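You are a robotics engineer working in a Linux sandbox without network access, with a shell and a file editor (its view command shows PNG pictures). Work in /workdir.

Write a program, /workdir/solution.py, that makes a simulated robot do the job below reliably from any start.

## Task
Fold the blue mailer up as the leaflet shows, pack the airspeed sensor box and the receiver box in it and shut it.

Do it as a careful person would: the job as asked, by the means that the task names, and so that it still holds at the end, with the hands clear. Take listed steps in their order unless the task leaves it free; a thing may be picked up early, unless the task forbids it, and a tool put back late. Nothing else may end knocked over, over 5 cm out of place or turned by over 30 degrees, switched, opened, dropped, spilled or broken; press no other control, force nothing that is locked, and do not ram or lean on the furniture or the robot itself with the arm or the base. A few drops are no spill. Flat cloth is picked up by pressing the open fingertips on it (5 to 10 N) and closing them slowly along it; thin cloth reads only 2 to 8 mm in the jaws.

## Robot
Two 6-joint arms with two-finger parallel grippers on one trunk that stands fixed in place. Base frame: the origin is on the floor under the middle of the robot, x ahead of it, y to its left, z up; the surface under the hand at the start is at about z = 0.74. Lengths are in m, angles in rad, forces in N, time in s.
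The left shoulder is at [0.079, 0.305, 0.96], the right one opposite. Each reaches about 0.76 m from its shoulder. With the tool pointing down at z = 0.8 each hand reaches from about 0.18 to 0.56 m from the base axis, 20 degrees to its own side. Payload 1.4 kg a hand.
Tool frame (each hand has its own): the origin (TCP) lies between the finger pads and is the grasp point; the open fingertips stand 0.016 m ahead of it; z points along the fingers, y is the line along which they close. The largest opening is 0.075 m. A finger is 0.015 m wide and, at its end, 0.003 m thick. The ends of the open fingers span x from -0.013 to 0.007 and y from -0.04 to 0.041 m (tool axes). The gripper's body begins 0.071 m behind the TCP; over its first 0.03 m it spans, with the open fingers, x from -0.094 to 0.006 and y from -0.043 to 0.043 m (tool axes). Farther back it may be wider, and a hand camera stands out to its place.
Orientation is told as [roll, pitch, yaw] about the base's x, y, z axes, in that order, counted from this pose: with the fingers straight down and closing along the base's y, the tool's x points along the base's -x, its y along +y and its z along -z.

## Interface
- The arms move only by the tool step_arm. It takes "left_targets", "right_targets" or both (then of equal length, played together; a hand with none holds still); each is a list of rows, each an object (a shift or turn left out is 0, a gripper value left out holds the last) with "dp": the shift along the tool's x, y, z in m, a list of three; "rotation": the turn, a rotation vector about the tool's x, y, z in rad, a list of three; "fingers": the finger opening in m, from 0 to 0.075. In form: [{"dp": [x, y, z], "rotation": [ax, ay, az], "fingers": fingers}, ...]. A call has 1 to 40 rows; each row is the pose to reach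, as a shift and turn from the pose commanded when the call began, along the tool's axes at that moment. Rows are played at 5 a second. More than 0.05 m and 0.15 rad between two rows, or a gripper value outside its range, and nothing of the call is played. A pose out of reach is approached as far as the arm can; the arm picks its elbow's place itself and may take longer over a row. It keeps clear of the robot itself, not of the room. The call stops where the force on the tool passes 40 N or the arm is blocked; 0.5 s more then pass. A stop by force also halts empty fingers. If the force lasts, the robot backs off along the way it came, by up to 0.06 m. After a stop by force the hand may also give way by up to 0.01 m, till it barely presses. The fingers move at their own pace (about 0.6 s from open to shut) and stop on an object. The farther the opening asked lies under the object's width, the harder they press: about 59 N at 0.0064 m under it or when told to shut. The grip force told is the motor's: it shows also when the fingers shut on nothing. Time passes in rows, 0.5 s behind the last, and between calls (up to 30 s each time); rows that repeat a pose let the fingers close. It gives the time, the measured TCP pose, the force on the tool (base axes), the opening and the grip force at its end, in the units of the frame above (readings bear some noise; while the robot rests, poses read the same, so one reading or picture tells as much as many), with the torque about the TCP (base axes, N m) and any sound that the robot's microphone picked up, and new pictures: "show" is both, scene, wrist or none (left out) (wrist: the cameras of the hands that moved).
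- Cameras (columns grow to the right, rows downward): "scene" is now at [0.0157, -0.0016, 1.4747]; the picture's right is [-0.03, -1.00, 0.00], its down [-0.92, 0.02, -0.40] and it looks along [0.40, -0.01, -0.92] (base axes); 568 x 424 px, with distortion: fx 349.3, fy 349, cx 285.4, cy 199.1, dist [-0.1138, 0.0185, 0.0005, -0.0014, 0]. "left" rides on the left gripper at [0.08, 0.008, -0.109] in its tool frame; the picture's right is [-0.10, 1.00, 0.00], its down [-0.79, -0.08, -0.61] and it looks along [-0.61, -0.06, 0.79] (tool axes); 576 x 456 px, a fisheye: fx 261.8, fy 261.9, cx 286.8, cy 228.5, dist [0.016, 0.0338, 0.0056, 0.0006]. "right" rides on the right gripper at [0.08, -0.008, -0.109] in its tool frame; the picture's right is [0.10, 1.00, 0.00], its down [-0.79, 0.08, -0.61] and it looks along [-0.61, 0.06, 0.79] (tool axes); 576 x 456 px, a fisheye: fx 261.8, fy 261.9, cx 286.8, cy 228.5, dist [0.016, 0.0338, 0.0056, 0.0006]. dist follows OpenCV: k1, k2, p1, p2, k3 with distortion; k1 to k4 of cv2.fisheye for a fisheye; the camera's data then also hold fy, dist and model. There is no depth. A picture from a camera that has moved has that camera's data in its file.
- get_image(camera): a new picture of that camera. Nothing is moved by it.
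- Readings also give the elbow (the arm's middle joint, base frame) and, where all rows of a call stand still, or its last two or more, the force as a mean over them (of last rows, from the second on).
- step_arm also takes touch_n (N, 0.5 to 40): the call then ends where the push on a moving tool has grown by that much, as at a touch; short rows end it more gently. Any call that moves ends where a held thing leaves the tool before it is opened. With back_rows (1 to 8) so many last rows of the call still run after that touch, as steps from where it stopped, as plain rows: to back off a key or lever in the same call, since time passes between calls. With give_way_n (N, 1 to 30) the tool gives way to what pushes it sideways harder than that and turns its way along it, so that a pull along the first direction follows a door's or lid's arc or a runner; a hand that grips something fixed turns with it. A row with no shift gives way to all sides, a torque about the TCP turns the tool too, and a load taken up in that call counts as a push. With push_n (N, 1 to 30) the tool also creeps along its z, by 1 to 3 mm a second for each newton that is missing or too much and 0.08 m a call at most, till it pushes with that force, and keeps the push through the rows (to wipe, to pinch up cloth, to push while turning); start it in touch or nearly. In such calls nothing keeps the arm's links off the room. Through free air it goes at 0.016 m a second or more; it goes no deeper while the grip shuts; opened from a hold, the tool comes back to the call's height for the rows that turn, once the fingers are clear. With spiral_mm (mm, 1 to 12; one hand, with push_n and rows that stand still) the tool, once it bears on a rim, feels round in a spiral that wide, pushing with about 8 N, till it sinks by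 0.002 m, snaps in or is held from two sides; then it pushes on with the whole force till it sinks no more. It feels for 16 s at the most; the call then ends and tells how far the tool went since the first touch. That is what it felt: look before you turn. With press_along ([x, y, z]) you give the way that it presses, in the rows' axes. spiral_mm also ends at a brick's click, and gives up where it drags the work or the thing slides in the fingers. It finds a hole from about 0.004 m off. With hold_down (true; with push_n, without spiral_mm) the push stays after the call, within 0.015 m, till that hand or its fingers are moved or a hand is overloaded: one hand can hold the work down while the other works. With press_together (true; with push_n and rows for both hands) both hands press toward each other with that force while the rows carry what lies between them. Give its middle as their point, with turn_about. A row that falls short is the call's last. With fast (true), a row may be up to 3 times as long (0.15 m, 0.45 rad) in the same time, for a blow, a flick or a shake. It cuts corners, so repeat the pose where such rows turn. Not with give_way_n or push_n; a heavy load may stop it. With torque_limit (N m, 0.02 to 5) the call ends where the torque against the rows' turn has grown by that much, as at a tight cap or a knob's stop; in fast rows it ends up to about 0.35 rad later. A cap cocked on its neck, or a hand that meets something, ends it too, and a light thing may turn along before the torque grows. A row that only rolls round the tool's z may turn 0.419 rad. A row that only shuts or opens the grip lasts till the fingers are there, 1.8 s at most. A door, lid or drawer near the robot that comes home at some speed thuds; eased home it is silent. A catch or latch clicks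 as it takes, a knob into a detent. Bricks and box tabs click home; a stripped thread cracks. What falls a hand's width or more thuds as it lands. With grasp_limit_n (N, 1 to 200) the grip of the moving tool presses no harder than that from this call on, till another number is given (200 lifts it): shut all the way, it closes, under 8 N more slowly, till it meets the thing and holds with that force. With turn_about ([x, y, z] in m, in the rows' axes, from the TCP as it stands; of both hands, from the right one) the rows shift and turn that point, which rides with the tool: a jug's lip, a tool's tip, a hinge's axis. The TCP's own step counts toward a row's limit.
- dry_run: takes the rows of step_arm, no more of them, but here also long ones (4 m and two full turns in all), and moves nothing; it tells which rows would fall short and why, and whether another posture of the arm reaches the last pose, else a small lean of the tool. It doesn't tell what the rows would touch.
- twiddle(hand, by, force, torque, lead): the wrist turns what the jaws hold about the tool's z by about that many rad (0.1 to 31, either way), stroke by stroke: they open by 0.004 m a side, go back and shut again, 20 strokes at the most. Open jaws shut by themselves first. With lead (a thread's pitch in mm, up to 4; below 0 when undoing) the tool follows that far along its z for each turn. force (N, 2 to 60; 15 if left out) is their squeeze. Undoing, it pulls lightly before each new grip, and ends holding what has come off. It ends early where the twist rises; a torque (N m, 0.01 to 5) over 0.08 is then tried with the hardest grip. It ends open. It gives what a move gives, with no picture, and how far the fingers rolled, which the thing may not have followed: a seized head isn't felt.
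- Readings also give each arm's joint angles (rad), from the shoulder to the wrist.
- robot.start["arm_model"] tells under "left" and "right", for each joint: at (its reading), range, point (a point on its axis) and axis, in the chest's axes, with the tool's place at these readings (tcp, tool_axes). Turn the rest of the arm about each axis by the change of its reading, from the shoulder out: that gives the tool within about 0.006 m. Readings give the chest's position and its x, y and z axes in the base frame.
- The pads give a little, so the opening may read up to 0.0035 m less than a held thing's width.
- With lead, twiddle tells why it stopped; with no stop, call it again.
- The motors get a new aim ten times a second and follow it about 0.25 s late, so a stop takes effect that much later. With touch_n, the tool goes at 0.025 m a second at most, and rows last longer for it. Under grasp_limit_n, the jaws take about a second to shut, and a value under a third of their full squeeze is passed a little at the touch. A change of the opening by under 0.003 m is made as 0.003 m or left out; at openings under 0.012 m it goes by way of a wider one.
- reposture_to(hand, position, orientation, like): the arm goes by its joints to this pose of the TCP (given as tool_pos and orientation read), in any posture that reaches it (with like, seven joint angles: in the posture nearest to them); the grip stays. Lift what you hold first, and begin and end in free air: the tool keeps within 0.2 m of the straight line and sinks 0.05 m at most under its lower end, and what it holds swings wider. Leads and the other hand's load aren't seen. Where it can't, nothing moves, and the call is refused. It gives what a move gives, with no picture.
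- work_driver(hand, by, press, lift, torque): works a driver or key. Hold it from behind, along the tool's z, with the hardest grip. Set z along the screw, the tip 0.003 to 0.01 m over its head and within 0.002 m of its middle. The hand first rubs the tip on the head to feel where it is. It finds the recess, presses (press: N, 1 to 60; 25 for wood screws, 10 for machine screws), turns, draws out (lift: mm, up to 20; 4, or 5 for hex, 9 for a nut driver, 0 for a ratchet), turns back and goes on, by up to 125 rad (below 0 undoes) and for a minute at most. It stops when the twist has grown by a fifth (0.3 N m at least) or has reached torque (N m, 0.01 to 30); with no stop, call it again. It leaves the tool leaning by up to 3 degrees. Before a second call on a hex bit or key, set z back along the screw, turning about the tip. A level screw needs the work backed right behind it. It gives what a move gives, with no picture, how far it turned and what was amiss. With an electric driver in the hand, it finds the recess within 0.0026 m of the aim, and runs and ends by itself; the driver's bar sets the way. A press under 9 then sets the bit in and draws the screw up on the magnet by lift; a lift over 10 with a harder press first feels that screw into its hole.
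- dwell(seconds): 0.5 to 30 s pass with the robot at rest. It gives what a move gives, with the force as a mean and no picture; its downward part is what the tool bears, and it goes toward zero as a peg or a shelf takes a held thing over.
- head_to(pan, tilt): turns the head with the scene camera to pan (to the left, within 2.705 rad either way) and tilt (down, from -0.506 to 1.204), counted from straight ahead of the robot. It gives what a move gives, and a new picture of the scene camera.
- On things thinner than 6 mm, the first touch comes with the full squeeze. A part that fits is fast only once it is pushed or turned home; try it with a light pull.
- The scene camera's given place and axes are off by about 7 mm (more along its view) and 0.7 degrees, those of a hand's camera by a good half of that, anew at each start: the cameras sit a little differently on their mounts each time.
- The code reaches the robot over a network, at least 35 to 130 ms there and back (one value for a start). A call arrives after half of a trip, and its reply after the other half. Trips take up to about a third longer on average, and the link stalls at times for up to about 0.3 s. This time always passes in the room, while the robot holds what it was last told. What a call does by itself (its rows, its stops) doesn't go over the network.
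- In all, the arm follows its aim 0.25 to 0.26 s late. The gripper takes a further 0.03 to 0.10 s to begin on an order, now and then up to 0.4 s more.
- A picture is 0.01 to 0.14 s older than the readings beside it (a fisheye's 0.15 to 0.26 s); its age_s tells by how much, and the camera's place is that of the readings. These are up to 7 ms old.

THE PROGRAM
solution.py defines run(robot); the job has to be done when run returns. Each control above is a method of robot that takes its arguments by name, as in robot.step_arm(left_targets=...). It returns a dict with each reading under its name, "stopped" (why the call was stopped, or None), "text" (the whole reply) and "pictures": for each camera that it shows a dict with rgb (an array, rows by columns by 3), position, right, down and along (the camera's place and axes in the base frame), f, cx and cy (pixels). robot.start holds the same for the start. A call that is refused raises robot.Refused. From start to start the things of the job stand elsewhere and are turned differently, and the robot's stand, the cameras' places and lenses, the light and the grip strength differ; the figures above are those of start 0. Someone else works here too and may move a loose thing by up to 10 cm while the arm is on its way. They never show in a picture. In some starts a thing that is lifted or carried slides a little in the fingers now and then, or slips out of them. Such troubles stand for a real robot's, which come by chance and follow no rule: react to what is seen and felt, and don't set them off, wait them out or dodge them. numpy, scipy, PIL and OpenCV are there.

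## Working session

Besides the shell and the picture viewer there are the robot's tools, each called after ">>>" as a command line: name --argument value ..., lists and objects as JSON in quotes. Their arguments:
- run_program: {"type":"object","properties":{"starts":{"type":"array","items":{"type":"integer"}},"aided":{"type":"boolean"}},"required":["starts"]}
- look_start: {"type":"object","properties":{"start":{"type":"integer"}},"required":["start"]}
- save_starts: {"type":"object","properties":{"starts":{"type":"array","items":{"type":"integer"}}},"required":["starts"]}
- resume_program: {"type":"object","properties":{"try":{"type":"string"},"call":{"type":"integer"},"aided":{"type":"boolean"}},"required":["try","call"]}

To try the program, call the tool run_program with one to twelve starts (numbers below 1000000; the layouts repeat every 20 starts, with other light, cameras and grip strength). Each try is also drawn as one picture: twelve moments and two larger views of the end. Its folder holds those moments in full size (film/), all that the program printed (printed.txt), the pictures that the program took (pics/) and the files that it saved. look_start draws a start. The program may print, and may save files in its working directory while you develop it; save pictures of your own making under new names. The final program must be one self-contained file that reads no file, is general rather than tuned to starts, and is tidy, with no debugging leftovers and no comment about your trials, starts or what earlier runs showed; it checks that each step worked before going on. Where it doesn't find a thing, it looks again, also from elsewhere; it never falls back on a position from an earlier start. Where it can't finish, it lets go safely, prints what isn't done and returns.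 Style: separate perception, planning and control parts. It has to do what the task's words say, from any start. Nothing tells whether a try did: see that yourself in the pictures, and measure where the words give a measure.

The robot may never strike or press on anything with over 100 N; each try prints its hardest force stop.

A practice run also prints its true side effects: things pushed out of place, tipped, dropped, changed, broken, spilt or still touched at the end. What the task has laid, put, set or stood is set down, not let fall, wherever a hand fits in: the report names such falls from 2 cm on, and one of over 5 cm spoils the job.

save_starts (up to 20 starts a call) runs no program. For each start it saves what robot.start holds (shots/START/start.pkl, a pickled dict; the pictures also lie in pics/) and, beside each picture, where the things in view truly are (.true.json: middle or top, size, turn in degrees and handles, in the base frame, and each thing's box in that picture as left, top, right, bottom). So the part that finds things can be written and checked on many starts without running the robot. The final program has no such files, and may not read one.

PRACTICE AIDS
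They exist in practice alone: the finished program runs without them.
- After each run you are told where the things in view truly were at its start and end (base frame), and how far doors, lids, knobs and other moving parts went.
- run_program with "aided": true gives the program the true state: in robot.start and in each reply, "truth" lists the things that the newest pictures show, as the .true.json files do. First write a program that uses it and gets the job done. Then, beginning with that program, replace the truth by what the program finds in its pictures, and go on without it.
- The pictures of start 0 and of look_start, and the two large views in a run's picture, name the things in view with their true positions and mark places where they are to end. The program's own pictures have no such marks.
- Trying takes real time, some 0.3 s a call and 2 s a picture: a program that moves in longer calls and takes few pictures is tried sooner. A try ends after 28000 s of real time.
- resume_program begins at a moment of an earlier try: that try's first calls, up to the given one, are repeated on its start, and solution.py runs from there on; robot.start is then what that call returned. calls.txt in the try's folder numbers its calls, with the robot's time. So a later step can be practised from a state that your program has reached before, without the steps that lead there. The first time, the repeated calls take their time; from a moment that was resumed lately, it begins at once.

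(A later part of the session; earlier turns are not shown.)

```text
truly, at the end (base frame, m): blue mailer middle [0.411, -0.045, 0.741], turned -90.0 degrees; airspeed sensor box middle [0.405, -0.026, 0.752], turned 1.0 degrees; blue mailer inside top [0.415, -0.045, 0.743], turned -90.0 degrees; receiver box middle [0.535, -0.158, 0.749], turned -74.0 degrees; blue mailer left wall top middle [0.411, 0.045, 0.805], turned to 80.2 degrees (shut 90.0, open 0.0); blue mailer right wall top middle [0.412, -0.135, 0.805], turned to 81.0 degrees (shut 90.0, open 0.0); blue mailer right lid wing middle [0.446, -0.123, 0.86], turned to 99.5 degrees (shut 90.0, open 0.0); blue mailer left lid wing middle [0.445, 0.035, 0.86], turned to 96.2 degrees (shut 90.0, open 0.0); blue mailer left outer wall middle [0.411, 0.049, 0.773], turned to 89.6 degrees (shut 90.0, open 0.0); blue mailer right outer wall middle [0.412, -0.138, 0.773], turned to 89.6 degrees (shut 90.0, open 0.0); blue mailer left inner wall middle [0.411, 0.041, 0.775], turned to 99.1 degrees (shut 90.0, open 0.0); blue mailer right inner wall middle [0.412, -0.131, 0.775], turned to 98.2 degrees (shut 90.0, open 0.0); blue mailer front wall middle [0.354, -0.045, 0.773], turned to 89.9 degrees (shut 90.0, open 0.0); blue mailer lid middle [0.469, -0.045, 0.859], turned to -0.6 degrees (shut 90.0, open 0.0); blue mailer tuck flap middle [0.47, -0.045, 0.942], turned to 0.6 degrees (shut 90.0, open 0.0); trailing edge strip middle [0.367, 0.312, 0.76], turned 0.0 degrees
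truly, parts that move: blue mailer right inner wall turns from 90 (shut) to 0 (open) degrees: 0 at the start, 0 to 106.6 on the way, 98.2 at the end; blue mailer right outer wall turns from 90 (shut) to 0 (open) degrees: -0 at the start, -5.5 to 90.5 on the way, 89.6 at the end; blue mailer right front ear turns from 90 (shut) to 0 (open) degrees: -0 at the start, -13.1 to 163.4 on the way, 89.5 at the end; blue mailer right wall top turns from 90 (shut) to 0 (open) degrees: 0 at the start, -0.2 to 99 on the way, 81 at the end; blue mailer left back ear turns from 90 (shut) to 0 (open) degrees: 0 at the start, -13.2 to 154.1 on the way, 89.5 at the end; blue mailer left inner wall turns from 90 (shut) to 0 (open) degrees: 0 at the start, 0 to 110 on the way, 99.1 at the end; blue mailer left wall top turns from 90 (shut) to 0 (open) degrees: 0 at the start, 0 to 91.4 on the way, 80.2 at the end; blue mailer left outer wall turns from 90 (shut) to 0 (open) degrees: -0 at the start, -0 to 90.9 on the way, 89.6 at the end
survey @0 (316 -36 22) 
drag_mailer @36 (276 -50 11) 
drag_mailer @42 (268 -48 6) 
set_aside white @48 (268 -49 5) 
pry_wing @61 (267 -49 6) lW=10
  look 90  PLACE-ERR[-0.7  6.  -0.1]
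fold_back_wall @74 (408 -46 3) lW=0 B=84 L=1 F=33
fold_front_wall @122 (409 -46 3) B=83 F=84
fold_ears right @150 (409 -46 3) B=75 F=76 rBE=96 rFE=98
fold_ears left @176 (410 -46 3) B=75 F=76 lBE=92 lFE=97
straighten_walls left @202 (410 -46 3) B=84 F=83
  look 266  TRUE rFE=81 EST rFE=95
fold_side left @220 (407 -43 2) B=87 F=87 lO=90
  !! 285 ['stopped in row 2 (right hand): the held thing left the tool; the commanded pose is now the measured one']
fold_side right @266 (406 -43 4) rO=90
fold_wing left @307 (406 -44 4) lW=97 L=-2
fold_wing right @332 (406 -44 4) L=-2 rW=100
pack white @358 (406 -45 4) 
pack (receiver box): the receiver box is not between the fingers
pack yellow @380 (327 -75 -37) lW=97 L=1 rW=99 T=-1
shift_mailer @396 (405 -43 -0) 
pack (receiver box): the receiver box is not to be seen
pack yellow @411 (456 -3 26) lW=96 L=-0 rW=100 T=-0
shift_mailer @439 (407 -45 0) 
pack (receiver box): the receiver box is not to be seen
pack yellow @454 (340 -63 -38) lW=96 L=2 rW=99 T=1
shift_mailer @482 (404 -41 -1) 
pack (receiver box): the receiver box is not to be seen
pack yellow @497 (468 13 31) lW=96 L=-1 rW=100 T=1
shift_mailer @528 (411 -45 0) 
pack yellow @543 
FAILED 543 Trouble('pack (receiver box) does not succeed')

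start 30: the program ran to its end; ended at 971 s after 461 calls; force stops 0; side effects: none; picture: runs/106_start30/film.png
truly, at the start (base frame, m): blue mailer middle [0.247, -0.039, 0.741], turned -82.0 degrees; airspeed sensor box middle [0.432, 0.213, 0.749], turned 91.0 degrees; blue mailer inside top [0.251, -0.039, 0.743], turned -82.0 degrees; receiver box middle [0.446, -0.272, 0.749], turned 84.0 degrees; clamp bar middle [0.287, -0.615, 0.746], turned -90.0 degrees; battery pack middle [0.307, -0.465, 0.75], turned -86.0 degrees; autopilot middle [0.412, -0.465, 0.748], turned -180.0 degrees; blue mailer left back ear middle [0.316, 0.087, 0.741], turned to 0.0 degrees (shut 90.0, open 0.0); blue mailer left wall top middle [0.224, 0.119, 0.741], turned to 0.0 degrees (shut 90.0, open 0.0); blue mailer left outer wall middle [0.229, 0.084, 0.741], turned to -0.0 degrees (shut 90.0, open 0.0); blue mailer left inner wall middle [0.219, 0.153, 0.741], turned to 0.0 degrees (shut 90.0, open 0.0); satellite antenna middle [0.502, -0.465, 0.773], turned -90.0 degrees; blue mailer left lid wing middle [0.405, 0.09, 0.741], turned to 0.0 degrees (shut 90.0, open 0.0); trailing edge strip middle [0.317, 0.312, 0.76], turned 0.0 degrees; blue mailer back wall middle [0.334, -0.027, 0.741], turned to -0.0 degrees (shut 90.0, open 0.0); antenna holder middle [0.502, -0.465, 0.75], turned -90.0 degrees
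truly, at the end (base frame, m): blue mailer left wall top middle [0.419, 0.057, 0.805], turned to 79.8 degrees (shut 90.0, open 0.0); blue mailer right wall top middle [0.435, -0.122, 0.805], turned to 80.5 degrees (shut 90.0, open 0.0); blue mailer left outer wall middle [0.418, 0.06, 0.773], turned to 89.6 degrees (shut 90.0, open 0.0); blue mailer right outer wall middle [0.436, -0.126, 0.773], turned to 89.6 degrees (shut 90.0, open 0.0); blue mailer left inner wall middle [0.419, 0.053, 0.775], turned to 99.4 degrees (shut 90.0, open 0.0); blue mailer right inner wall middle [0.435, -0.119, 0.775], turned to 98.7 degrees (shut 90.0, open 0.0); blue mailer lid middle [0.427, -0.033, 0.802], turned to 91.2 degrees (shut 90.0, open 0.0); blue mailer front wall middle [0.37, -0.038, 0.773], turned to 89.2 degrees (shut 90.0, open 0.0); trailing edge strip middle [0.317, 0.312, 0.76], turned 0.0 degrees; blue mailer back wall middle [0.483, -0.027, 0.773], turned to 91.2 degrees (shut 90.0, open 0.0); leading edge strip middle [0.317, 0.375, 0.765], turned 0.0 degrees; strip holder middle [0.317, 0.38, 0.75], turned -90.0 degrees; autopilot middle [0.412, -0.465, 0.748], turned -180.0 degrees; battery pack middle [0.307, -0.465, 0.75], turned -86.0 degrees; satellite antenna middle [0.502, -0.465, 0.773], turned -90.0 degrees; spruce stringer middle [0.317, 0.422, 0.758], turned 0.0 degrees
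truly, parts that move: blue mailer left back ear turns from 90 (shut) to 0 (open) degrees: 0 at the start, -13.8 to 154.3 on the way, 89.5 at the end; blue mailer left wall top turns from 90 (shut) to 0 (open) degrees: 0 at the start, 0 to 90.9 on the way, 79.8 at the end; blue mailer left outer wall turns from 90 (shut) to 0 (open) degrees: -0 at the start, -0 to 91.1 on the way, 89.6 at the end; blue mailer left inner wall turns from 90 (shut) to 0 (open) degrees: 0 at the start, 0 to 111.9 on the way, 99.4 at the end; blue mailer left lid wing turns from 90 (shut) to 0 (open) degrees: 0 at the start, -8.2 to 162.1 on the way, 97.1 at the end; blue mailer back wall turns from 90 (shut) to 0 (open) degrees: -0 at the start, -0 to 91.2 on the way, 91.2 at the end; blue mailer right back ear turns from 90 (shut) to 0 (open) degrees: 0 at the start, -13.8 to 158.1 on the way, 89.5 at the end; blue mailer right wall top turns from 90 (shut) to 0 (open) degrees: 0 at the start, -0.2 to 99.1 on the way, 80.5 at the end
survey @0 (248 -39 8) 
drag_mailer @36 (275 -39 6) 
set aside (airspeed sensor box): the airspeed sensor box is not between the fingers
set_aside white @42 (275 -39 6) F=1 B=1 L=-0 T=-2 lW=0 rW=0
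set_aside white @67 (275 -39 6) 
set_aside yellow @80 (275 -38 6) 
pry_wing @93 (275 -39 6) lW=10
  look 122  PLACE-ERR[-3.   5.6  0.1]
fold_back_wall @106 (411 -38 3) F=32 B=84 L=1 lW=-0
fold_front_wall @154 (413 -38 3) F=83 B=84
fold_ears right @182 (413 -38 3) F=77 B=77 rBE=95 rFE=98
fold_ears left @208 (413 -39 3) F=76 B=75 lBE=92 lFE=98
straighten_walls left @234 (413 -38 4) F=83 B=84
fold_side left @252 (414 -36 3) F=88 B=87 lO=90
fold_side right @292 (415 -36 4) rO=90
  look 333  PLACE-ERR[7.6 1.6 1.5]
  look 335  PLACE-ERR[5.7 1.9 1.1]
fold_wing left @331 (415 -36 4) L=-1 lW=97
fold_wing right @358 (415 -36 4) L=-2 rW=100
pack white @384 (416 -38 4) 
pack yellow @406 (416 -37 4) 
fold_tuck @428 (417 -35 5) L=1 T=40
  !! 450 ['stopped in row 8 (right hand): the held thing left the tool; the commanded pose is now the measured one']
shut_lid @442 (426 -32 5) L=91 T=85
DONE 461 t971

start 31: the program ran to its end; ended at 980 s after 441 calls; force stops 0; side effects: none; picture: runs/106_start31/film.png
truly, at the start (base frame, m): blue mailer middle [0.281, -0.11, 0.741], turned -106.0 degrees; airspeed sensor box middle [0.466, 0.136, 0.749], turned -101.0 degrees; blue mailer inside top [0.285, -0.112, 0.743], turned -106.0 degrees; receiver box middle [0.516, -0.346, 0.749], turned -24.0 degrees; carbon tube middle [0.317, 0.412, 0.759], turned 0.0 degrees; spruce stringer middle [0.317, 0.372, 0.758], turned 0.0 degrees; leading edge strip middle [0.317, 0.325, 0.765], turned 0.0 degrees; strip holder middle [0.317, 0.33, 0.75], turned -90.0 degrees; trailing edge strip middle [0.317, 0.262, 0.76], turned 0.0 degrees; blue mailer right back ear middle [0.333, -0.245, 0.741], turned to 0.0 degrees (shut 90.0, open 0.0); blue mailer right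 wall top middle [0.237, -0.264, 0.741], turned to 0.0 degrees (shut 90.0, open 0.0); blue mailer right inner wall middle [0.227, -0.297, 0.741], turned to 0.0 degrees (shut 90.0, open 0.0); blue mailer right outer wall middle [0.247, -0.23, 0.741], turned to -0.0 degrees (shut 90.0, open 0.0); blue mailer right lid wing middle [0.42, -0.26, 0.741], turned to 0.0 degrees (shut 90.0, open 0.0); blue mailer back wall middle [0.366, -0.135, 0.741], turned to -0.0 degrees (shut 90.0, open 0.0); blue mailer right front ear middle [0.166, -0.197, 0.741], turned to -0.0 degrees (shut 90.0, open 0.0)
truly, at the end (base frame, m): blue mailer right wall top middle [0.431, -0.181, 0.805], turned to 80.3 degrees (shut 90.0, open 0.0); blue mailer left wall top middle [0.431, 0.0, 0.805], turned to 79.3 degrees (shut 90.0, open 0.0); blue mailer right outer wall middle [0.431, -0.184, 0.773], turned to 89.6 degrees (shut 90.0, open 0.0); blue mailer left outer wall middle [0.431, 0.003, 0.773], turned to 89.7 degrees (shut 90.0, open 0.0); blue mailer right inner wall middle [0.431, -0.177, 0.775], turned to 98.9 degrees (shut 90.0, open 0.0); blue mailer left inner wall middle [0.431, -0.004, 0.775], turned to 99.9 degrees (shut 90.0, open 0.0); blue mailer lid middle [0.431, -0.09, 0.802], turned to 91.2 degrees (shut 90.0, open 0.0); blue mailer front wall middle [0.374, -0.09, 0.773], turned to 89.2 degrees (shut 90.0, open 0.0); trailing edge strip middle [0.317, 0.262, 0.76], turned 0.0 degrees; leading edge strip middle [0.317, 0.325, 0.765], turned 0.0 degrees; battery pack middle [0.307, -0.515, 0.75], turned -86.0 degrees; strip holder middle [0.317, 0.33, 0.75], turned -90.0 degrees; autopilot middle [0.412, -0.515, 0.748], turned -180.0 degrees; satellite antenna middle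 [0.502, -0.515, 0.773], turned -90.0 degrees; antenna holder middle [0.502, -0.515, 0.75], turned -90.0 degrees; carbon tube middle [0.317, 0.412, 0.759], turned 0.0 degrees
truly, parts that move: blue mailer right back ear turns from 90 (shut) to 0 (open) degrees: 0 at the start, -13.7 to 157.3 on the way, 89.5 at the end; blue mailer right wall top turns from 90 (shut) to 0 (open) degrees: 0 at the start, -0.2 to 99.1 on the way, 80.3 at the end; blue mailer right inner wall turns from 90 (shut) to 0 (open) degrees: 0 at the start, 0 to 107.3 on the way, 98.9 at the end; blue mailer right outer wall turns from 90 (shut) to 0 (open) degrees: -0 at the start, -5.9 to 90.5 on the way, 89.6 at the end; blue mailer right lid wing turns from 90 (shut) to 0 (open) degrees: 0 at the start, 0 to 164.5 on the way, 98.5 at the end; blue mailer back wall turns from 90 (shut) to 0 (open) degrees: -0 at the start, -0 to 91.2 on the way, 91.2 at the end; blue mailer right front ear turns from 90 (shut) to 0 (open) degrees: -0 at the start, -13.9 to 166.2 on the way, 89.5 at the end; blue mailer left inner wall turns from 90 (shut) to 0 (open) degrees: 0 at the start, 0 to 111.3 on the way, 99.9 at the end
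survey @0 (282 -110 -16) 
drag_mailer @36 (269 -83 -1) 
drag_mailer @42 (270 -92 7) 
set_aside white @48 (270 -92 7) 
set_aside yellow @61 (270 -92 7) 
pry_wing @74 (270 -92 7) lW=12
fold_back_wall @87 (418 -95 -1) lW=1 B=84 L=1 F=34
fold_front_wall @135 (419 -96 -1) B=84 F=84
fold_ears right @163 (419 -95 -1) B=76 F=77 rBE=94 rFE=100
fold_ears left @189 (419 -96 -1) B=74 F=77 lBE=92 lFE=96
straighten_walls left @215 (420 -96 -1) B=84 F=84
  look 278  TRUE rFE=86 EST rFE=98
fold_side left @233 (417 -94 -2) B=87 F=88 lO=90
fold_side right @278 (416 -94 -1) rO=90
fold_wing left @316 (416 -95 -1) lW=99 L=-2
fold_wing right @341 (416 -94 -1) L=-2 rW=99
pack white @367 (416 -94 -1) 
pack yellow @389 (416 -93 -1) 
fold_tuck @411 (421 -92 -0) L=1 T=39
shut_lid @425 (430 -91 0) L=91 T=86
DONE 441 t979

start 32: the program ran to its end; ended at 982 s after 453 calls; force stops 0; side effects: none; picture: runs/106_start32/film.png
truly, at the start (base frame, m): blue mailer middle [0.314, -0.046, 0.741], turned -128.0 degrees; airspeed sensor box middle [0.536, 0.044, 0.749], turned 97.0 degrees; blue mailer inside top [0.317, -0.048, 0.743], turned -128.0 degrees; receiver box middle [0.479, -0.325, 0.749], turned -4.0 degrees; leading edge strip middle [0.367, 0.375, 0.765], turned 0.0 degrees; spruce stringer middle [0.367, 0.422, 0.758], turned 0.0 degrees; carbon tube middle [0.367, 0.462, 0.759], turned 0.0 degrees; strip holder middle [0.367, 0.38, 0.75], turned -90.0 degrees; trailing edge strip middle [0.367, 0.312, 0.76], turned 0.0 degrees; battery pack middle [0.357, -0.465, 0.75], turned -86.0 degrees; clamp bar middle [0.337, -0.615, 0.746], turned -90.0 degrees; autopilot middle [0.462, -0.465, 0.748], turned -180.0 degrees; peg strip middle [0.337,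 -0.765, 0.749], turned -90.0 degrees; satellite antenna middle [0.552, -0.465, 0.773], turned -90.0 degrees; blue mailer right inner wall middle [0.196, -0.199, 0.741], turned to 0.0 degrees (shut 90.0, open 0.0); blue mailer left front ear middle [0.316, 0.098, 0.741], turned to -0.0 degrees (shut 90.0, open 0.0)
truly, at the end (base frame, m): blue mailer right wall top middle [0.417, -0.139, 0.805], turned to 80.7 degrees (shut 90.0, open 0.0); blue mailer left wall top middle [0.417, 0.042, 0.805], turned to 79.9 degrees (shut 90.0, open 0.0); blue mailer right outer wall middle [0.417, -0.142, 0.773], turned to 89.6 degrees (shut 90.0, open 0.0); blue mailer left outer wall middle [0.417, 0.045, 0.773], turned to 89.6 degrees (shut 90.0, open 0.0); blue mailer right inner wall middle [0.417, -0.135, 0.775], turned to 98.6 degrees (shut 90.0, open 0.0); blue mailer left inner wall middle [0.417, 0.038, 0.775], turned to 99.4 degrees (shut 90.0, open 0.0); blue mailer lid middle [0.417, -0.048, 0.802], turned to 91.2 degrees (shut 90.0, open 0.0); blue mailer front wall middle [0.36, -0.048, 0.773], turned to 89.2 degrees (shut 90.0, open 0.0); trailing edge strip middle [0.367, 0.312, 0.76], turned 0.0 degrees; battery pack middle [0.357, -0.465, 0.75], turned -86.0 degrees; leading edge strip middle [0.367, 0.375, 0.765], turned 0.0 degrees; strip holder middle [0.367, 0.38, 0.75], turned -90.0 degrees; autopilot middle [0.462, -0.465, 0.748], turned -180.0 degrees; satellite antenna middle [0.552, -0.465, 0.773], turned -90.0 degrees; antenna holder middle [0.552, -0.465, 0.75], turned -90.0 degrees; carbon tube middle [0.367, 0.462, 0.759], turned 0.0 degrees
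truly, parts that move: blue mailer right inner wall turns from 90 (shut) to 0 (open) degrees: 0 at the start, 0 to 106.7 on the way, 98.6 at the end; blue mailer left front ear turns from 90 (shut) to 0 (open) degrees: -0 at the start, -13.5 to 164.8 on the way, 89.5 at the end; blue mailer right back ear turns from 90 (shut) to 0 (open) degrees: 0 at the start, -12.8 to 155.3 on the way, 89.5 at the end; blue mailer back wall turns from 90 (shut) to 0 (open) degrees: -0 at the start, -0 to 91.2 on the way, 91.2 at the end; blue mailer right outer wall turns from 90 (shut) to 0 (open) degrees: -0 at the start, -8.4 to 90.5 on the way, 89.6 at the end; blue mailer right lid wing turns from 90 (shut) to 0 (open) degrees: 0 at the start, 0 to 164.1 on the way, 98.3 at the end; blue mailer left inner wall turns from 90 (shut) to 0 (open) degrees: 0 at the start, 0 to 112.4 on the way, 99.4 at the end; blue mailer left wall top turns from 90 (shut) to 0 (open) degrees: 0 at the start, 0 to 91 on the way, 79.9 at the end
survey @0 (315 -46 -37) 
set aside (airspeed sensor box): the airspeed sensor box is not between the fingers
set_aside white @36 (315 -46 -37) F=-1 B=-0 L=-1 T=-1 lW=-0 rW=0
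set_aside white @47 (315 -46 -37) 
drag_mailer @60 (278 -18 -12) 
drag_mailer @66 (276 -37 -0) 
drag_mailer @72 (265 -49 4) 
set_aside yellow @78 (265 -48 4) 
pry_wing @91 (265 -49 4) lW=12
fold_back_wall @104 (410 -50 -2) F=35 B=84 L=1 lW=0
fold_front_wall @152 (412 -50 -1) F=85 B=82
fold_ears right @180 (411 -50 -1) F=75 B=75 rBE=93 rFE=98
fold_ears left @206 (412 -50 -1) F=75 B=72 lBE=92 lFE=99
straighten_walls left @232 (412 -50 -1) F=84 B=83
fold_side left @250 (412 -50 -2) F=88 B=88 lO=90
fold_side right @290 (409 -51 -1) rO=90
fold_wing left @328 (410 -52 -1) L=-2 lW=97
fold_wing right @353 (409 -51 -1) L=-2 rW=98
pack white @379 (409 -51 -1) 
pack yellow @401 (409 -51 -1) 
fold_tuck @423 (410 -50 -0) L=1 T=43
  look 453  TRUE T=88 EST T=107
shut_lid @437 (419 -49 0) L=91 T=88
DONE 453 t982

start 33: the program ran to its end; ended at 913 s after 422 calls; force stops 0; side effects: none; picture: runs/106_start33/film.png
truly, at the start (base frame, m): blue mailer middle [0.303, -0.125, 0.741], turned -67.0 degrees; airspeed sensor box middle [0.562, 0.166, 0.749], turned -163.0 degrees; blue mailer inside top [0.306, -0.123, 0.743], turned -67.0 degrees; receiver box middle [0.518, -0.35, 0.749], turned 142.0 degrees; leading edge strip middle [0.367, 0.375, 0.765], turned 0.0 degrees; spruce stringer middle [0.367, 0.422, 0.758], turned 0.0 degrees; carbon tube middle [0.367, 0.462, 0.759], turned 0.0 degrees; strip holder middle [0.367, 0.38, 0.75], turned -90.0 degrees; trailing edge strip middle [0.367, 0.312, 0.76], turned 0.0 degrees; battery pack middle [0.357, -0.465, 0.75], turned -86.0 degrees; clamp bar middle [0.337, -0.615, 0.746], turned -90.0 degrees; autopilot middle [0.462, -0.465, 0.748], turned -180.0 degrees; blue mailer right front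 ear middle [0.268, -0.265, 0.741], turned to -0.0 degrees (shut 90.0, open 0.0); blue mailer right inner wall middle [0.379, -0.304, 0.741], turned to 0.0 degrees (shut 90.0, open 0.0); peg strip middle [0.337, -0.765, 0.749], turned -90.0 degrees; blue mailer right wall top middle [0.365, -0.272, 0.741], turned to 0.0 degrees (shut 90.0, open 0.0)
truly, at the end (base frame, m): blue mailer left wall top middle [0.419, 0.047, 0.805], turned to 80.1 degrees (shut 90.0, open 0.0); blue mailer right wall top middle [0.433, -0.132, 0.805], turned to 80.9 degrees (shut 90.0, open 0.0); blue mailer left outer wall middle [0.419, 0.051, 0.773], turned to 89.6 degrees (shut 90.0, open 0.0); blue mailer right outer wall middle [0.433, -0.136, 0.773], turned to 89.6 degrees (shut 90.0, open 0.0); blue mailer left inner wall middle [0.419, 0.044, 0.775], turned to 99.2 degrees (shut 90.0, open 0.0); blue mailer right inner wall middle [0.432, -0.129, 0.775], turned to 98.3 degrees (shut 90.0, open 0.0); blue mailer lid middle [0.426, -0.042, 0.802], turned to 91.2 degrees (shut 90.0, open 0.0); blue mailer front wall middle [0.369, -0.047, 0.773], turned to 89.2 degrees (shut 90.0, open 0.0); trailing edge strip middle [0.367, 0.312, 0.76], turned 0.0 degrees; battery pack middle [0.357, -0.465, 0.75], turned -86.0 degrees; leading edge strip middle [0.367, 0.375, 0.765], turned 0.0 degrees; strip holder middle [0.367, 0.38, 0.75], turned -90.0 degrees; autopilot middle [0.462, -0.465, 0.748], turned -180.0 degrees; spruce stringer middle [0.367, 0.422, 0.758], turned 0.0 degrees; satellite antenna middle [0.552, -0.465, 0.773], turned -90.0 degrees; antenna holder middle [0.552, -0.465, 0.75], turned -90.0 degrees
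truly, parts that move: blue mailer right front ear turns from 90 (shut) to 0 (open) degrees: -0 at the start, -12.3 to 164.2 on the way, 89.5 at the end; blue mailer right inner wall turns from 90 (shut) to 0 (open) degrees: 0 at the start, 0 to 106.6 on the way, 98.3 at the end; blue mailer right wall top turns from 90 (shut) to 0 (open) degrees: 0 at the start, -0.2 to 99.2 on the way, 80.9 at the end; blue mailer right outer wall turns from 90 (shut) to 0 (open) degrees: -0 at the start, -7.9 to 90.5 on the way, 89.6 at the end; blue mailer back wall turns from 90 (shut) to 0 (open) degrees: -0 at the start, -0 to 91.2 on the way, 91.2 at the end; blue mailer right back ear turns from 90 (shut) to 0 (open) degrees: 0 at the start, -14.9 to 156.9 on the way, 89.5 at the end; blue mailer front wall turns from 90 (shut) to 0 (open) degrees: 0 at the start, 0 to 140.8 on the way, 89.2 at the end; blue mailer left inner wall turns from 90 (shut) to 0 (open) degrees: 0 at the start, 0 to 112.5 on the way, 99.2 at the end
survey @0 (302 -125 23) 
drag_mailer @36 (278 -69 16) 
drag_mailer @42 (272 -50 9) 
drag_mailer @48 (269 -46 5) 
pry_wing @54 (268 -47 5) lW=12
fold_back_wall @67 (411 -45 2) lW=0 B=84 L=1 F=33
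fold_front_wall @115 (412 -46 2) B=82 F=85
fold_ears right @143 (412 -45 2) B=75 F=77 rBE=94 rFE=99
fold_ears left @169 (412 -46 2) B=75 F=77 lBE=94 lFE=97
straighten_walls left @195 (412 -46 3) B=84 F=85
fold_side left @213 (410 -44 2) B=89 F=88 lO=90
  !! 273 ['stopped in row 2 (right hand): the held thing left the tool; the commanded pose is now the measured one']
fold_side right @253 (411 -46 3) rO=90
fold_wing left @294 (411 -46 3) lW=98 L=-2
fold_wing right @319 (411 -46 3) L=-2 rW=99
pack white @345 (411 -47 3) 
pack yellow @367 (411 -46 3) 
fold_tuck @389 (413 -44 4) L=1 T=40
  !! 411 ['stopped in row 10 (right hand): the held thing left the tool; the commanded pose is now the measured one']
shut_lid @403 (425 -42 4) L=91 T=85
DONE 422 t913

start 34: the program ran to its end; ended at 961 s after 450 calls; force stops 0; side effects: none; picture: runs/106_start34/film.png
truly, at the start (base frame, m): blue mailer middle [0.28, 0.036, 0.741], turned -59.0 degrees; airspeed sensor box middle [0.553, 0.279, 0.749], turned -20.0 degrees; blue mailer inside top [0.284, 0.038, 0.743], turned -59.0 degrees; receiver box middle [0.566, -0.058, 0.749], turned -102.0 degrees; clamp bar middle [0.337, -0.515, 0.746], turned -90.0 degrees; blue mailer left lid wing middle [0.376, 0.217, 0.741], turned to 0.0 degrees (shut 90.0, open 0.0); battery pack middle [0.357, -0.365, 0.75], turned -86.0 degrees; trailing edge strip middle [0.367, 0.412, 0.76], turned 0.0 degrees; blue mailer left back ear middle [0.296, 0.18, 0.741], turned to 0.0 degrees (shut 90.0, open 0.0); autopilot middle [0.462, -0.365, 0.748], turned -180.0 degrees; blue mailer lid middle [0.43, 0.126, 0.741], turned to -0.0 degrees (shut 90.0, open 0.0); leading edge strip middle [0.367, 0.475,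 0.765], turned 0.0 degrees; blue mailer tuck flap middle [0.501, 0.169, 0.741], turned to -0.0 degrees (shut 90.0, open 0.0); satellite antenna middle [0.552, -0.365, 0.773], turned -90.0 degrees; peg strip middle [0.337, -0.665, 0.749], turned -90.0 degrees; strip holder middle [0.367, 0.48, 0.75], turned -90.0 degrees
truly, at the end (base frame, m): blue mailer left wall top middle [0.416, 0.1, 0.805], turned to 80.2 degrees (shut 90.0, open 0.0); blue mailer right wall top middle [0.428, -0.08, 0.805], turned to 81.0 degrees (shut 90.0, open 0.0); blue mailer left outer wall middle [0.416, 0.104, 0.773], turned to 89.6 degrees (shut 90.0, open 0.0); blue mailer left inner wall middle [0.417, 0.096, 0.775], turned to 99.0 degrees (shut 90.0, open 0.0); blue mailer right outer wall middle [0.428, -0.083, 0.773], turned to 89.6 degrees (shut 90.0, open 0.0); blue mailer right inner wall middle [0.428, -0.076, 0.775], turned to 98.3 degrees (shut 90.0, open 0.0); blue mailer front wall middle [0.365, 0.006, 0.773], turned to 89.2 degrees (shut 90.0, open 0.0); blue mailer lid middle [0.423, 0.01, 0.802], turned to 91.2 degrees (shut 90.0, open 0.0); battery pack middle [0.357, -0.365, 0.75], turned -86.0 degrees; trailing edge strip middle [0.367, 0.412, 0.76], turned 0.0 degrees; autopilot middle [0.462, -0.365, 0.748], turned -180.0 degrees; satellite antenna middle [0.552, -0.365, 0.773], turned -90.0 degrees; antenna holder middle [0.552, -0.365, 0.75], turned -90.0 degrees; leading edge strip middle [0.367, 0.475, 0.765], turned 0.0 degrees; strip holder middle [0.367, 0.48, 0.75], turned -90.0 degrees; spruce stringer middle [0.367, 0.522, 0.758], turned 0.0 degrees
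truly, parts that move: blue mailer left lid wing turns from 90 (shut) to 0 (open) degrees: 0 at the start, -6.7 to 161.4 on the way, 96.6 at the end; blue mailer left back ear turns from 90 (shut) to 0 (open) degrees: 0 at the start, -13.6 to 154.8 on the way, 89.5 at the end; blue mailer lid turns from 90 (shut) to 0 (open) degrees: -0 at the start, -7.2 to 91.2 on the way, 91.2 at the end; blue mailer tuck flap turns from 90 (shut) to 0 (open) degrees: -0 at the start, -1 to 115.5 on the way, 88.4 at the end; blue mailer right inner wall turns from 90 (shut) to 0 (open) degrees: 0 at the start, 0 to 106.7 on the way, 98.3 at the end; blue mailer right wall top turns from 90 (shut) to 0 (open) degrees: 0 at the start, -0.1 to 99.2 on the way, 81 at the end; blue mailer right front ear turns from 90 (shut) to 0 (open) degrees: -0 at the start, -12.3 to 162.6 on the way, 89.5 at the end; blue mailer back wall turns from 90 (shut) to 0 (open) degrees: -0 at the start, -0 to 91.2 on the way, 91.2 at the end
survey @0 (280 36 31) 
set_aside yellow @36 (280 36 31) 
drag_mailer @49 (271 4 15) 
drag_mailer @55 (270 11 7) 
pry_wing @61 (269 11 7) lW=11
fold_back_wall @74 (414 17 2) lW=1 B=84 L=1 F=33
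fold_front_wall @122 (416 17 2) B=82 F=83
fold_ears right @150 (415 17 2) B=73 F=78 rBE=95 rFE=98
fold_ears left @176 (416 17 2) B=73 F=78 lBE=93 lFE=98
straighten_walls left @202 (416 17 3) B=82 F=85
fold_side left @220 (412 18 1) B=87 F=88 lO=90
fold_side right @260 (409 17 2) rO=90
fold_wing left @298 (409 16 2) lW=97 L=-2
fold_wing right @323 (409 17 2) L=-2 rW=99
pack white @349 (410 15 2) 
pack yellow @371 (410 16 2) 
  look 407  TRUE T=38 EST T=45
fold_tuck @393 (415 13 1) L=4 T=38
shut lid: the lid does not go down
shut_lid @407 (410 9 3) lW=97 L=10 rW=99 T=48
  !! 438 ['stopped in row 3 (left hand): the held thing left the tool; the commanded pose is now the measured one']
  !! 439 ['stopped in row 7 (left hand): the held thing left the tool; the commanded pose is now the measured one']
shut_lid @430 (421 10 4) L=91 T=98
DONE 450 t961

start 35: the program ran to its end; ended at 959 s after 442 calls; force stops 0; side effects: none; picture: runs/106_start35/film.png
truly, at the start (base frame, m): blue mailer middle [0.323, -0.009, 0.741], turned -109.0 degrees; airspeed sensor box middle [0.541, 0.203, 0.749], turned -103.0 degrees; blue mailer inside top [0.327, -0.01, 0.743], turned -109.0 degrees; receiver box middle [0.473, -0.257, 0.749], turned -79.0 degrees; leading edge strip middle [0.367, 0.475, 0.765], turned 0.0 degrees; trailing edge strip middle [0.367, 0.412, 0.76], turned 0.0 degrees; spruce stringer middle [0.367, 0.522, 0.758], turned 0.0 degrees; strip holder middle [0.367, 0.48, 0.75], turned -90.0 degrees; carbon tube middle [0.367, 0.562, 0.759], turned 0.0 degrees; clamp bar middle [0.337, -0.515, 0.746], turned -90.0 degrees; battery pack middle [0.357, -0.365, 0.75], turned -86.0 degrees; peg strip middle [0.337, -0.665, 0.749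], turned -90.0 degrees; autopilot middle [0.462, -0.365, 0.748], turned -180.0 degrees; blue mailer left inner wall middle [0.386, 0.175, 0.741], turned to 0.0 degrees (shut 90.0, open 0.0); satellite antenna middle [0.552, -0.365, 0.773], turned -90.0 degrees; blue mailer right inner wall middle [0.26, -0.192, 0.741], turned to 0.0 degrees (shut 90.0, open 0.0)
truly, at the end (base frame, m): blue mailer right wall top middle [0.434, -0.074, 0.805], turned to 80.4 degrees (shut 90.0, open 0.0); blue mailer left wall top middle [0.425, 0.106, 0.805], turned to 80.0 degrees (shut 90.0, open 0.0); blue mailer right outer wall middle [0.434, -0.077, 0.773], turned to 89.6 degrees (shut 90.0, open 0.0); blue mailer right inner wall middle [0.434, -0.07, 0.775], turned to 98.9 degrees (shut 90.0, open 0.0); blue mailer left outer wall middle [0.424, 0.11, 0.773], turned to 89.6 degrees (shut 90.0, open 0.0); blue mailer left inner wall middle [0.425, 0.102, 0.775], turned to 99.2 degrees (shut 90.0, open 0.0); blue mailer lid middle [0.43, 0.016, 0.802], turned to 91.2 degrees (shut 90.0, open 0.0); blue mailer front wall middle [0.373, 0.013, 0.773], turned to 89.2 degrees (shut 90.0, open 0.0); battery pack middle [0.357, -0.365, 0.75], turned -86.0 degrees; trailing edge strip middle [0.367, 0.412, 0.76], turned 0.0 degrees; autopilot middle [0.462, -0.365, 0.748], turned -180.0 degrees; satellite antenna middle [0.552, -0.365, 0.773], turned -90.0 degrees; antenna holder middle [0.552, -0.365, 0.75], turned -90.0 degrees; leading edge strip middle [0.367, 0.475, 0.765], turned 0.0 degrees; strip holder middle [0.367, 0.48, 0.75], turned -90.0 degrees; clamp bar middle [0.337, -0.515, 0.746], turned -90.0 degrees
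truly, parts that move: blue mailer left inner wall turns from 90 (shut) to 0 (open) degrees: 0 at the start, 0 to 110.1 on the way, 99.2 at the end; blue mailer right inner wall turns from 90 (shut) to 0 (open) degrees: 0 at the start, 0 to 107.1 on the way, 98.9 at the end; blue mailer right back ear turns from 90 (shut) to 0 (open) degrees: 0 at the start, -12.4 to 158.2 on the way, 89.5 at the end; blue mailer right wall top turns from 90 (shut) to 0 (open) degrees: 0 at the start, -0.2 to 99.1 on the way, 80.4 at the end; blue mailer right outer wall turns from 90 (shut) to 0 (open) degrees: -0 at the start, -9.4 to 90.4 on the way, 89.6 at the end; blue mailer left wall top turns from 90 (shut) to 0 (open) degrees: 0 at the start, -0.2 to 90.7 on the way, 80 at the end; blue mailer left front ear turns from 90 (shut) to 0 (open) degrees: -0 at the start, -15.3 to 161.2 on the way, 89.5 at the end; blue mailer left outer wall turns from 90 (shut) to 0 (open) degrees: -0 at the start, -0 to 90.9 on the way, 89.6 at the end
survey @0 (323 -8 -19) 
drag_mailer @36 (282 19 -5) 
drag_mailer @42 (267 25 3) 
set_aside white @48 (266 25 3) 
set_aside yellow @61 (266 25 3) 
pry_wing @74 (267 25 3) lW=11
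fold_back_wall @87 (417 19 3) lW=0 B=83 L=1 F=33
fold_front_wall @135 (418 19 3) B=82 F=85
fold_ears right @163 (418 19 3) B=75 F=78 rBE=95 rFE=100
fold_ears left @189 (418 19 3) B=72 F=76 lBE=94 lFE=97
straighten_walls left @215 (419 19 4) B=84 F=85
  look 279  TRUE rFE=81 EST rFE=99
fold_side left @233 (416 21 3) B=87 F=87 lO=90
fold_side right @279 (418 20 4) rO=90
fold_wing left @317 (417 19 4) lW=97 L=-2
fold_wing right @342 (418 19 4) L=-1 rW=99
pack white @368 (418 18 4) 
pack yellow @390 (418 19 4) 
fold_tuck @412 (421 18 3) L=5 T=40
shut_lid @426 (429 17 3) L=91 T=105
DONE 442 t959

start 36: the program ran to its end; ended at 884 s after 414 calls; force stops 0; side effects: none; picture: runs/106_start36/film.png
truly, at the start (base frame, m): blue mailer middle [0.33, 0.063, 0.741], turned -112.0 degrees; airspeed sensor box middle [0.541, 0.311, 0.749], turned 151.0 degrees; blue mailer inside top [0.334, 0.061, 0.743], turned -112.0 degrees; receiver box middle [0.476, -0.178, 0.749], turned 22.0 degrees; blue mailer right outer wall middle [0.283, -0.053, 0.741], turned to -0.0 degrees (shut 90.0, open 0.0); blue mailer right wall top middle [0.27, -0.086, 0.741], turned to 0.0 degrees (shut 90.0, open 0.0); blue mailer right front ear middle [0.207, -0.011, 0.741], turned to -0.0 degrees (shut 90.0, open 0.0); blue mailer right inner wall middle [0.257, -0.117, 0.741], turned to 0.0 degrees (shut 90.0, open 0.0); blue mailer right back ear middle [0.367, -0.076, 0.741], turned to 0.0 degrees (shut 90.0, open 0.0); blue mailer front wall middle [0.249, 0.096, 0.741], turned to 0.0 degrees (shut 90.0, open 0.0); blue mailer back wall middle [0.412, 0.029, 0.741], turned to -0.0 degrees (shut 90.0, open 0.0); leading edge strip middle [0.417, 0.525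, 0.765], turned 0.0 degrees; trailing edge strip middle [0.417, 0.462, 0.76], turned 0.0 degrees; blue mailer right lid wing middle [0.453, -0.101, 0.741], turned to 0.0 degrees (shut 90.0, open 0.0); spruce stringer middle [0.417, 0.572, 0.758], turned 0.0 degrees; strip holder middle [0.417, 0.53, 0.75], turned -90.0 degrees
truly, at the end (base frame, m): blue mailer middle [0.416, 0.08, 0.741], turned -92.0 degrees; airspeed sensor box middle [0.541, 0.311, 0.749], turned 151.0 degrees; blue mailer inside top [0.42, 0.08, 0.743], turned -92.0 degrees; receiver box middle [0.535, -0.182, 0.749], turned 0.0 degrees; blue mailer left inner wall middle [0.42, 0.186, 0.812], turned to 72.1 degrees (shut 90.0, open 0.0); blue mailer left wall top middle [0.421, 0.213, 0.794], turned to 28.4 degrees (shut 90.0, open 0.0); blue mailer left front ear middle [0.385, 0.171, 0.774], turned to 89.6 degrees (shut 90.0, open 0.0); blue mailer right front ear middle [0.379, -0.012, 0.774], turned to 81.2 degrees (shut 90.0, open 0.0); blue mailer left outer wall middle [0.42, 0.193, 0.766], turned to 51.6 degrees (shut 90.0, open 0.0); blue mailer left lid wing middle [0.491, 0.183, 0.859], turned to 7.5 degrees (shut 90.0, open 0.0); blue mailer right lid wing middle [0.487, -0.027, 0.859], turned to 0.1 degrees (shut 90.0, open 0.0); blue mailer right inner wall middle [0.41, -0.114, 0.743], turned to 0.7 degrees (shut 90.0, open 0.0); blue mailer right wall top middle [0.411, -0.08, 0.742], turned to 0.6 degrees (shut 90.0, open 0.0); blue mailer right outer wall middle [0.413, -0.045, 0.742], turned to 0.3 degrees (shut 90.0, open 0.0); blue mailer left back ear middle [0.455, 0.17, 0.775], turned to 88.8 degrees (shut 90.0, open 0.0); blue mailer right back ear middle [0.45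, -0.011, 0.775], turned to 89.9 degrees (shut 90.0, open 0.0)
truly, parts that move: blue mailer right outer wall turns from 90 (shut) to 0 (open) degrees: -0 at the start, -2.6 to 3.1 on the way, 0.3 at the end; blue mailer right wall top turns from 90 (shut) to 0 (open) degrees: 0 at the start, -0.2 to 1.2 on the way, 0.6 at the end; blue mailer right front ear turns from 90 (shut) to 0 (open) degrees: -0 at the start, -15.8 to 166.7 on the way, 81.2 at the end; blue mailer right inner wall turns from 90 (shut) to 0 (open) degrees: 0 at the start, 0 to 1.8 on the way, 0.7 at the end; blue mailer right back ear turns from 90 (shut) to 0 (open) degrees: 0 at the start, -10.1 to 155.7 on the way, 89.9 at the end; blue mailer front wall turns from 90 (shut) to 0 (open) degrees: 0 at the start, 0 to 142.2 on the way, 84.2 at the end; blue mailer back wall turns from 90 (shut) to 0 (open) degrees: -0 at the start, -0 to 85.9 on the way, 81.8 at the end; blue mailer right lid wing turns from 90 (shut) to 0 (open) degrees: 0 at the start, 0 to 0.1 on the way, 0.1 at the end
survey @0 (329 64 -22) 
drag_mailer @36 (274 83 -6) 
drag_mailer @42 (272 71 4) 
set_aside yellow @48 (272 72 4) 
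pry_wing @61 (273 71 4) lW=12
fold_back_wall @74 (416 65 1) lW=7 B=82 L=1 F=35
fold_front_wall @122 (417 65 1) B=82 F=84
fold_ears right @150 (416 66 1) B=75 F=76 rBE=93 rFE=100
fold_ears left @176 (417 66 1) B=73 F=76 lBE=92 lFE=100
straighten_walls left @202 (417 66 1) B=82 F=85
  look 275  TRUE lFE=89 rFE=81 EST rFE=99 lFE=98
fold_side left @220 (414 69 -0) B=84 F=84 lI=66 lP=45 lO=52
  !! 284 ['stopped in row 3 (left hand): the held thing left the tool; the commanded pose is now the measured one']
  look 322  TRUE lFE=89 rFE=81 EST rFE=99 lFE=98
fold_side left @275 (416 73 -1) B=84 F=84 lI=70 lP=28 lO=52
  look 369  TRUE lFE=90 rFE=81 EST rFE=99 lFE=98
fold_side left @322 (414 77 -1) B=82 F=84 lI=72 lP=28 lO=52
  look 414  TRUE lFE=90 rFE=81 EST rFE=99 lFE=98
fold_side left @369 (415 81 -2) B=81 F=84 lI=72 lP=28 lO=52
fold_side left @414 
FAILED 414 Trouble('fold side (left) does not succeed')

start 37: the program ran to its end; ended at 920 s after 430 calls; force stops 0; side effects: none; picture: runs/106_start37/film.png
truly, at the start (base frame, m): blue mailer middle [0.272, -0.145, 0.741], turned -92.0 degrees; airspeed sensor box middle [0.479, 0.151, 0.749], turned 46.0 degrees; blue mailer inside top [0.276, -0.145, 0.743], turned -92.0 degrees; receiver box middle [0.523, -0.323, 0.749], turned 115.0 degrees; spruce stringer middle [0.367, 0.372, 0.758], turned 0.0 degrees; carbon tube middle [0.367, 0.412, 0.759], turned 0.0 degrees; leading edge strip middle [0.367, 0.325, 0.765], turned 0.0 degrees; strip holder middle [0.367, 0.33, 0.75], turned -90.0 degrees; clamp bar middle [0.337, -0.665, 0.746], turned -90.0 degrees; trailing edge strip middle [0.367, 0.262, 0.76], turned 0.0 degrees; battery pack middle [0.357, -0.515, 0.75], turned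 -86.0 degrees; peg strip middle [0.337, -0.815, 0.749], turned -90.0 degrees; autopilot middle [0.462, -0.515, 0.748], turned -180.0 degrees; blue mailer right inner wall middle [0.267, -0.339, 0.741], turned to 0.0 degrees (shut 90.0, open 0.0); satellite antenna middle [0.552, -0.515, 0.773], turned -90.0 degrees; blue mailer right wall top middle [0.268, -0.305, 0.741], turned to 0.0 degrees (shut 90.0, open 0.0)
truly, at the end (base frame, m): blue mailer right wall top middle [0.42, -0.184, 0.805], turned to 80.5 degrees (shut 90.0, open 0.0); blue mailer left wall top middle [0.416, -0.004, 0.805], turned to 80.2 degrees (shut 90.0, open 0.0); blue mailer right outer wall middle [0.42, -0.188, 0.773], turned to 89.6 degrees (shut 90.0, open 0.0); blue mailer left outer wall middle [0.416, -0.001, 0.773], turned to 89.6 degrees (shut 90.0, open 0.0); blue mailer right inner wall middle [0.42, -0.181, 0.775], turned to 98.8 degrees (shut 90.0, open 0.0); blue mailer left inner wall middle [0.416, -0.008, 0.775], turned to 99.1 degrees (shut 90.0, open 0.0); blue mailer lid middle [0.418, -0.094, 0.802], turned to 91.2 degrees (shut 90.0, open 0.0); blue mailer front wall middle [0.361, -0.096, 0.773], turned to 89.2 degrees (shut 90.0, open 0.0); trailing edge strip middle [0.367, 0.262, 0.76], turned 0.0 degrees; leading edge strip middle [0.367, 0.325, 0.765], turned 0.0 degrees; battery pack middle [0.357, -0.515, 0.75], turned -86.0 degrees; strip holder middle [0.367, 0.33, 0.75], turned -90.0 degrees; autopilot middle [0.462, -0.515, 0.748], turned -180.0 degrees; spruce stringer middle [0.367, 0.372, 0.758], turned 0.0 degrees; carbon tube middle [0.367, 0.412, 0.759], turned 0.0 degrees; mailer leaflet middle [0.723, -0.134, 0.873], turned -87.0 degrees
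truly, parts that move: blue mailer right inner wall turns from 90 (shut) to 0 (open) degrees: 0 at the start, 0 to 106.9 on the way, 98.8 at the end; blue mailer right wall top turns from 90 (shut) to 0 (open) degrees: 0 at the start, -0.2 to 99 on the way, 80.5 at the end; blue mailer back wall turns from 90 (shut) to 0 (open) degrees: -0 at the start, -0 to 91.2 on the way, 91.2 at the end; blue mailer right back ear turns from 90 (shut) to 0 (open) degrees: 0 at the start, -14.2 to 157.7 on the way, 89.5 at the end; blue mailer right outer wall turns from 90 (shut) to 0 (open) degrees: -0 at the start, -8 to 90.5 on the way, 89.6 at the end; blue mailer left inner wall turns from 90 (shut) to 0 (open) degrees: 0 at the start, 0 to 113.2 on the way, 99.1 at the end; blue mailer lid turns from 90 (shut) to 0 (open) degrees: -0 at the start, -6.9 to 91.2 on the way, 91.2 at the end; blue mailer left back ear turns from 90 (shut) to 0 (open) degrees: 0 at the start, -14.2 to 155.1 on the way, 89.5 at the end
survey @0 (272 -143 -2) 
drag_mailer @36 (269 -99 6) 
set_aside white @42 (268 -98 6) 
set_aside yellow @55 (269 -98 6) 
pry_wing @68 (269 -99 6) lW=13
fold_back_wall @81 (408 -94 -1) lW=-0 B=84 L=0 F=33
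fold_front_wall @129 (410 -95 -0) B=84 F=84
fold_ears right @157 (409 -95 -0) B=75 F=77 rBE=95 rFE=98
fold_ears left @183 (410 -96 -0) B=73 F=77 lBE=93 lFE=96
straighten_walls left @209 (410 -95 0) B=84 F=84
fold_side left @227 (408 -95 -1) B=89 F=88 lO=90
fold_side right @267 (408 -97 0) rO=90
fold_wing left @305 (409 -96 1) lW=98 L=-1
fold_wing right @330 (409 -97 0) L=-2 rW=98
pack white @356 (409 -96 0) 
pack yellow @378 (409 -95 0) 
fold_tuck @400 (410 -95 1) L=3 T=45
shut_lid @414 (419 -94 1) L=92 T=85
DONE 430 t920

start 38: the program ran to its end; ended at 891 s after 410 calls; force stops 0; side effects: none; picture: runs/106_start38/film.png
truly, at the start (base frame, m): blue mailer middle [0.402, -0.087, 0.741], turned -63.0 degrees; airspeed sensor box middle [0.616, 0.204, 0.749], turned -25.0 degrees; blue mailer inside top [0.405, -0.085, 0.743], turned -63.0 degrees; receiver box middle [0.595, -0.215, 0.749], turned 33.0 degrees; clamp bar middle [0.437, -0.615, 0.746], turned -90.0 degrees; battery pack middle [0.457, -0.465, 0.75], turned -86.0 degrees; carbon tube middle [0.467, 0.462, 0.759], turned 0.0 degrees; spruce stringer middle [0.467, 0.422, 0.758], turned 0.0 degrees; leading edge strip middle [0.467, 0.375, 0.765], turned 0.0 degrees; strip holder middle [0.467, 0.38, 0.75], turned -90.0 degrees; peg strip middle [0.437, -0.765, 0.749], turned -90.0 degrees; trailing edge strip middle [0.467, 0.312, 0.76], turned 0.0 degrees; autopilot middle [0.562, -0.465, 0.748], turned -180.0 degrees; satellite antenna middle [0.652, -0.465, 0.773], turned -90.0 degrees; blue mailer right front ear middle [0.376, -0.228, 0.741], turned to -0.0 degrees (shut 90.0, open 0.0); blue mailer right inner wall middle [0.489, -0.26, 0.741], turned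 to 0.0 degrees (shut 90.0, open 0.0)
truly, at the end (base frame, m): blue mailer left wall top middle [0.417, 0.045, 0.805], turned to 79.8 degrees (shut 90.0, open 0.0); blue mailer right wall top middle [0.424, -0.136, 0.805], turned to 80.3 degrees (shut 90.0, open 0.0); blue mailer left outer wall middle [0.417, 0.048, 0.773], turned to 89.6 degrees (shut 90.0, open 0.0); blue mailer left inner wall middle [0.417, 0.041, 0.775], turned to 99.5 degrees (shut 90.0, open 0.0); blue mailer right outer wall middle [0.424, -0.139, 0.773], turned to 89.6 degrees (shut 90.0, open 0.0); blue mailer right inner wall middle [0.423, -0.132, 0.775], turned to 98.9 degrees (shut 90.0, open 0.0); blue mailer lid middle [0.421, -0.045, 0.802], turned to 91.2 degrees (shut 90.0, open 0.0); blue mailer front wall middle [0.363, -0.048, 0.773], turned to 89.2 degrees (shut 90.0, open 0.0); trailing edge strip middle [0.467, 0.312, 0.76], turned 0.0 degrees; battery pack middle [0.457, -0.465, 0.75], turned -86.0 degrees; leading edge strip middle [0.467, 0.375, 0.765], turned 0.0 degrees; strip holder middle [0.467, 0.38, 0.75], turned -90.0 degrees; spruce stringer middle [0.467, 0.422, 0.758], turned 0.0 degrees; autopilot middle [0.562, -0.465, 0.748], turned -180.0 degrees; carbon tube middle [0.467, 0.462, 0.759], turned 0.0 degrees; satellite antenna middle [0.652, -0.465, 0.773], turned -90.0 degrees
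truly, parts that move: blue mailer right front ear turns from 90 (shut) to 0 (open) degrees: -0 at the start, -9.4 to 159.6 on the way, 89.5 at the end; blue mailer right inner wall turns from 90 (shut) to 0 (open) degrees: 0 at the start, 0 to 106.6 on the way, 98.9 at the end; blue mailer front wall turns from 90 (shut) to 0 (open) degrees: 0 at the start, 0 to 139.5 on the way, 89.2 at the end; blue mailer left inner wall turns from 90 (shut) to 0 (open) degrees: 0 at the start, 0 to 113 on the way, 99.5 at the end; blue mailer left wall top turns from 90 (shut) to 0 (open) degrees: 0 at the start, 0 to 90.1 on the way, 79.8 at the end; blue mailer right outer wall turns from 90 (shut) to 0 (open) degrees: -0 at the start, -6.7 to 90.5 on the way, 89.6 at the end; blue mailer left outer wall turns from 90 (shut) to 0 (open) degrees: -0 at the start, -0 to 91 on the way, 89.6 at the end; blue mailer left back ear turns from 90 (shut) to 0 (open) degrees: 0 at the start, -14.6 to 156.5 on the way, 89.5 at the end
survey @0 (400 -87 26) 
drag_mailer @36 (304 -67 18) 
drag_mailer @42 (293 -49 9) 
pry_wing @48 (293 -49 9) lW=11
  look 77  PLACE-ERR[0.  6.8 0.4]
fold_back_wall @61 (412 -47 1) lW=1 B=85 L=1 F=33
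fold_front_wall @109 (413 -47 1) B=83 F=82
fold_ears right @137 (413 -47 1) B=75 F=74 rBE=93 rFE=96
fold_ears left @163 (413 -47 1) B=73 F=76 lBE=94 lFE=97
straighten_walls left @189 (414 -47 1) B=84 F=83
fold_side left @207 (412 -47 0) B=87 F=87 lO=90
fold_side right @247 (410 -49 0) rO=90
fold_wing left @285 (410 -49 1) lW=98 L=-2
fold_wing right @310 (411 -48 1) L=-2 rW=98
pack white @336 (410 -48 1) 
pack yellow @358 (410 -48 1) 
fold_tuck @380 (413 -46 1) L=4 T=42
shut_lid @394 (421 -46 2) L=91 T=88
DONE 410 t891
```

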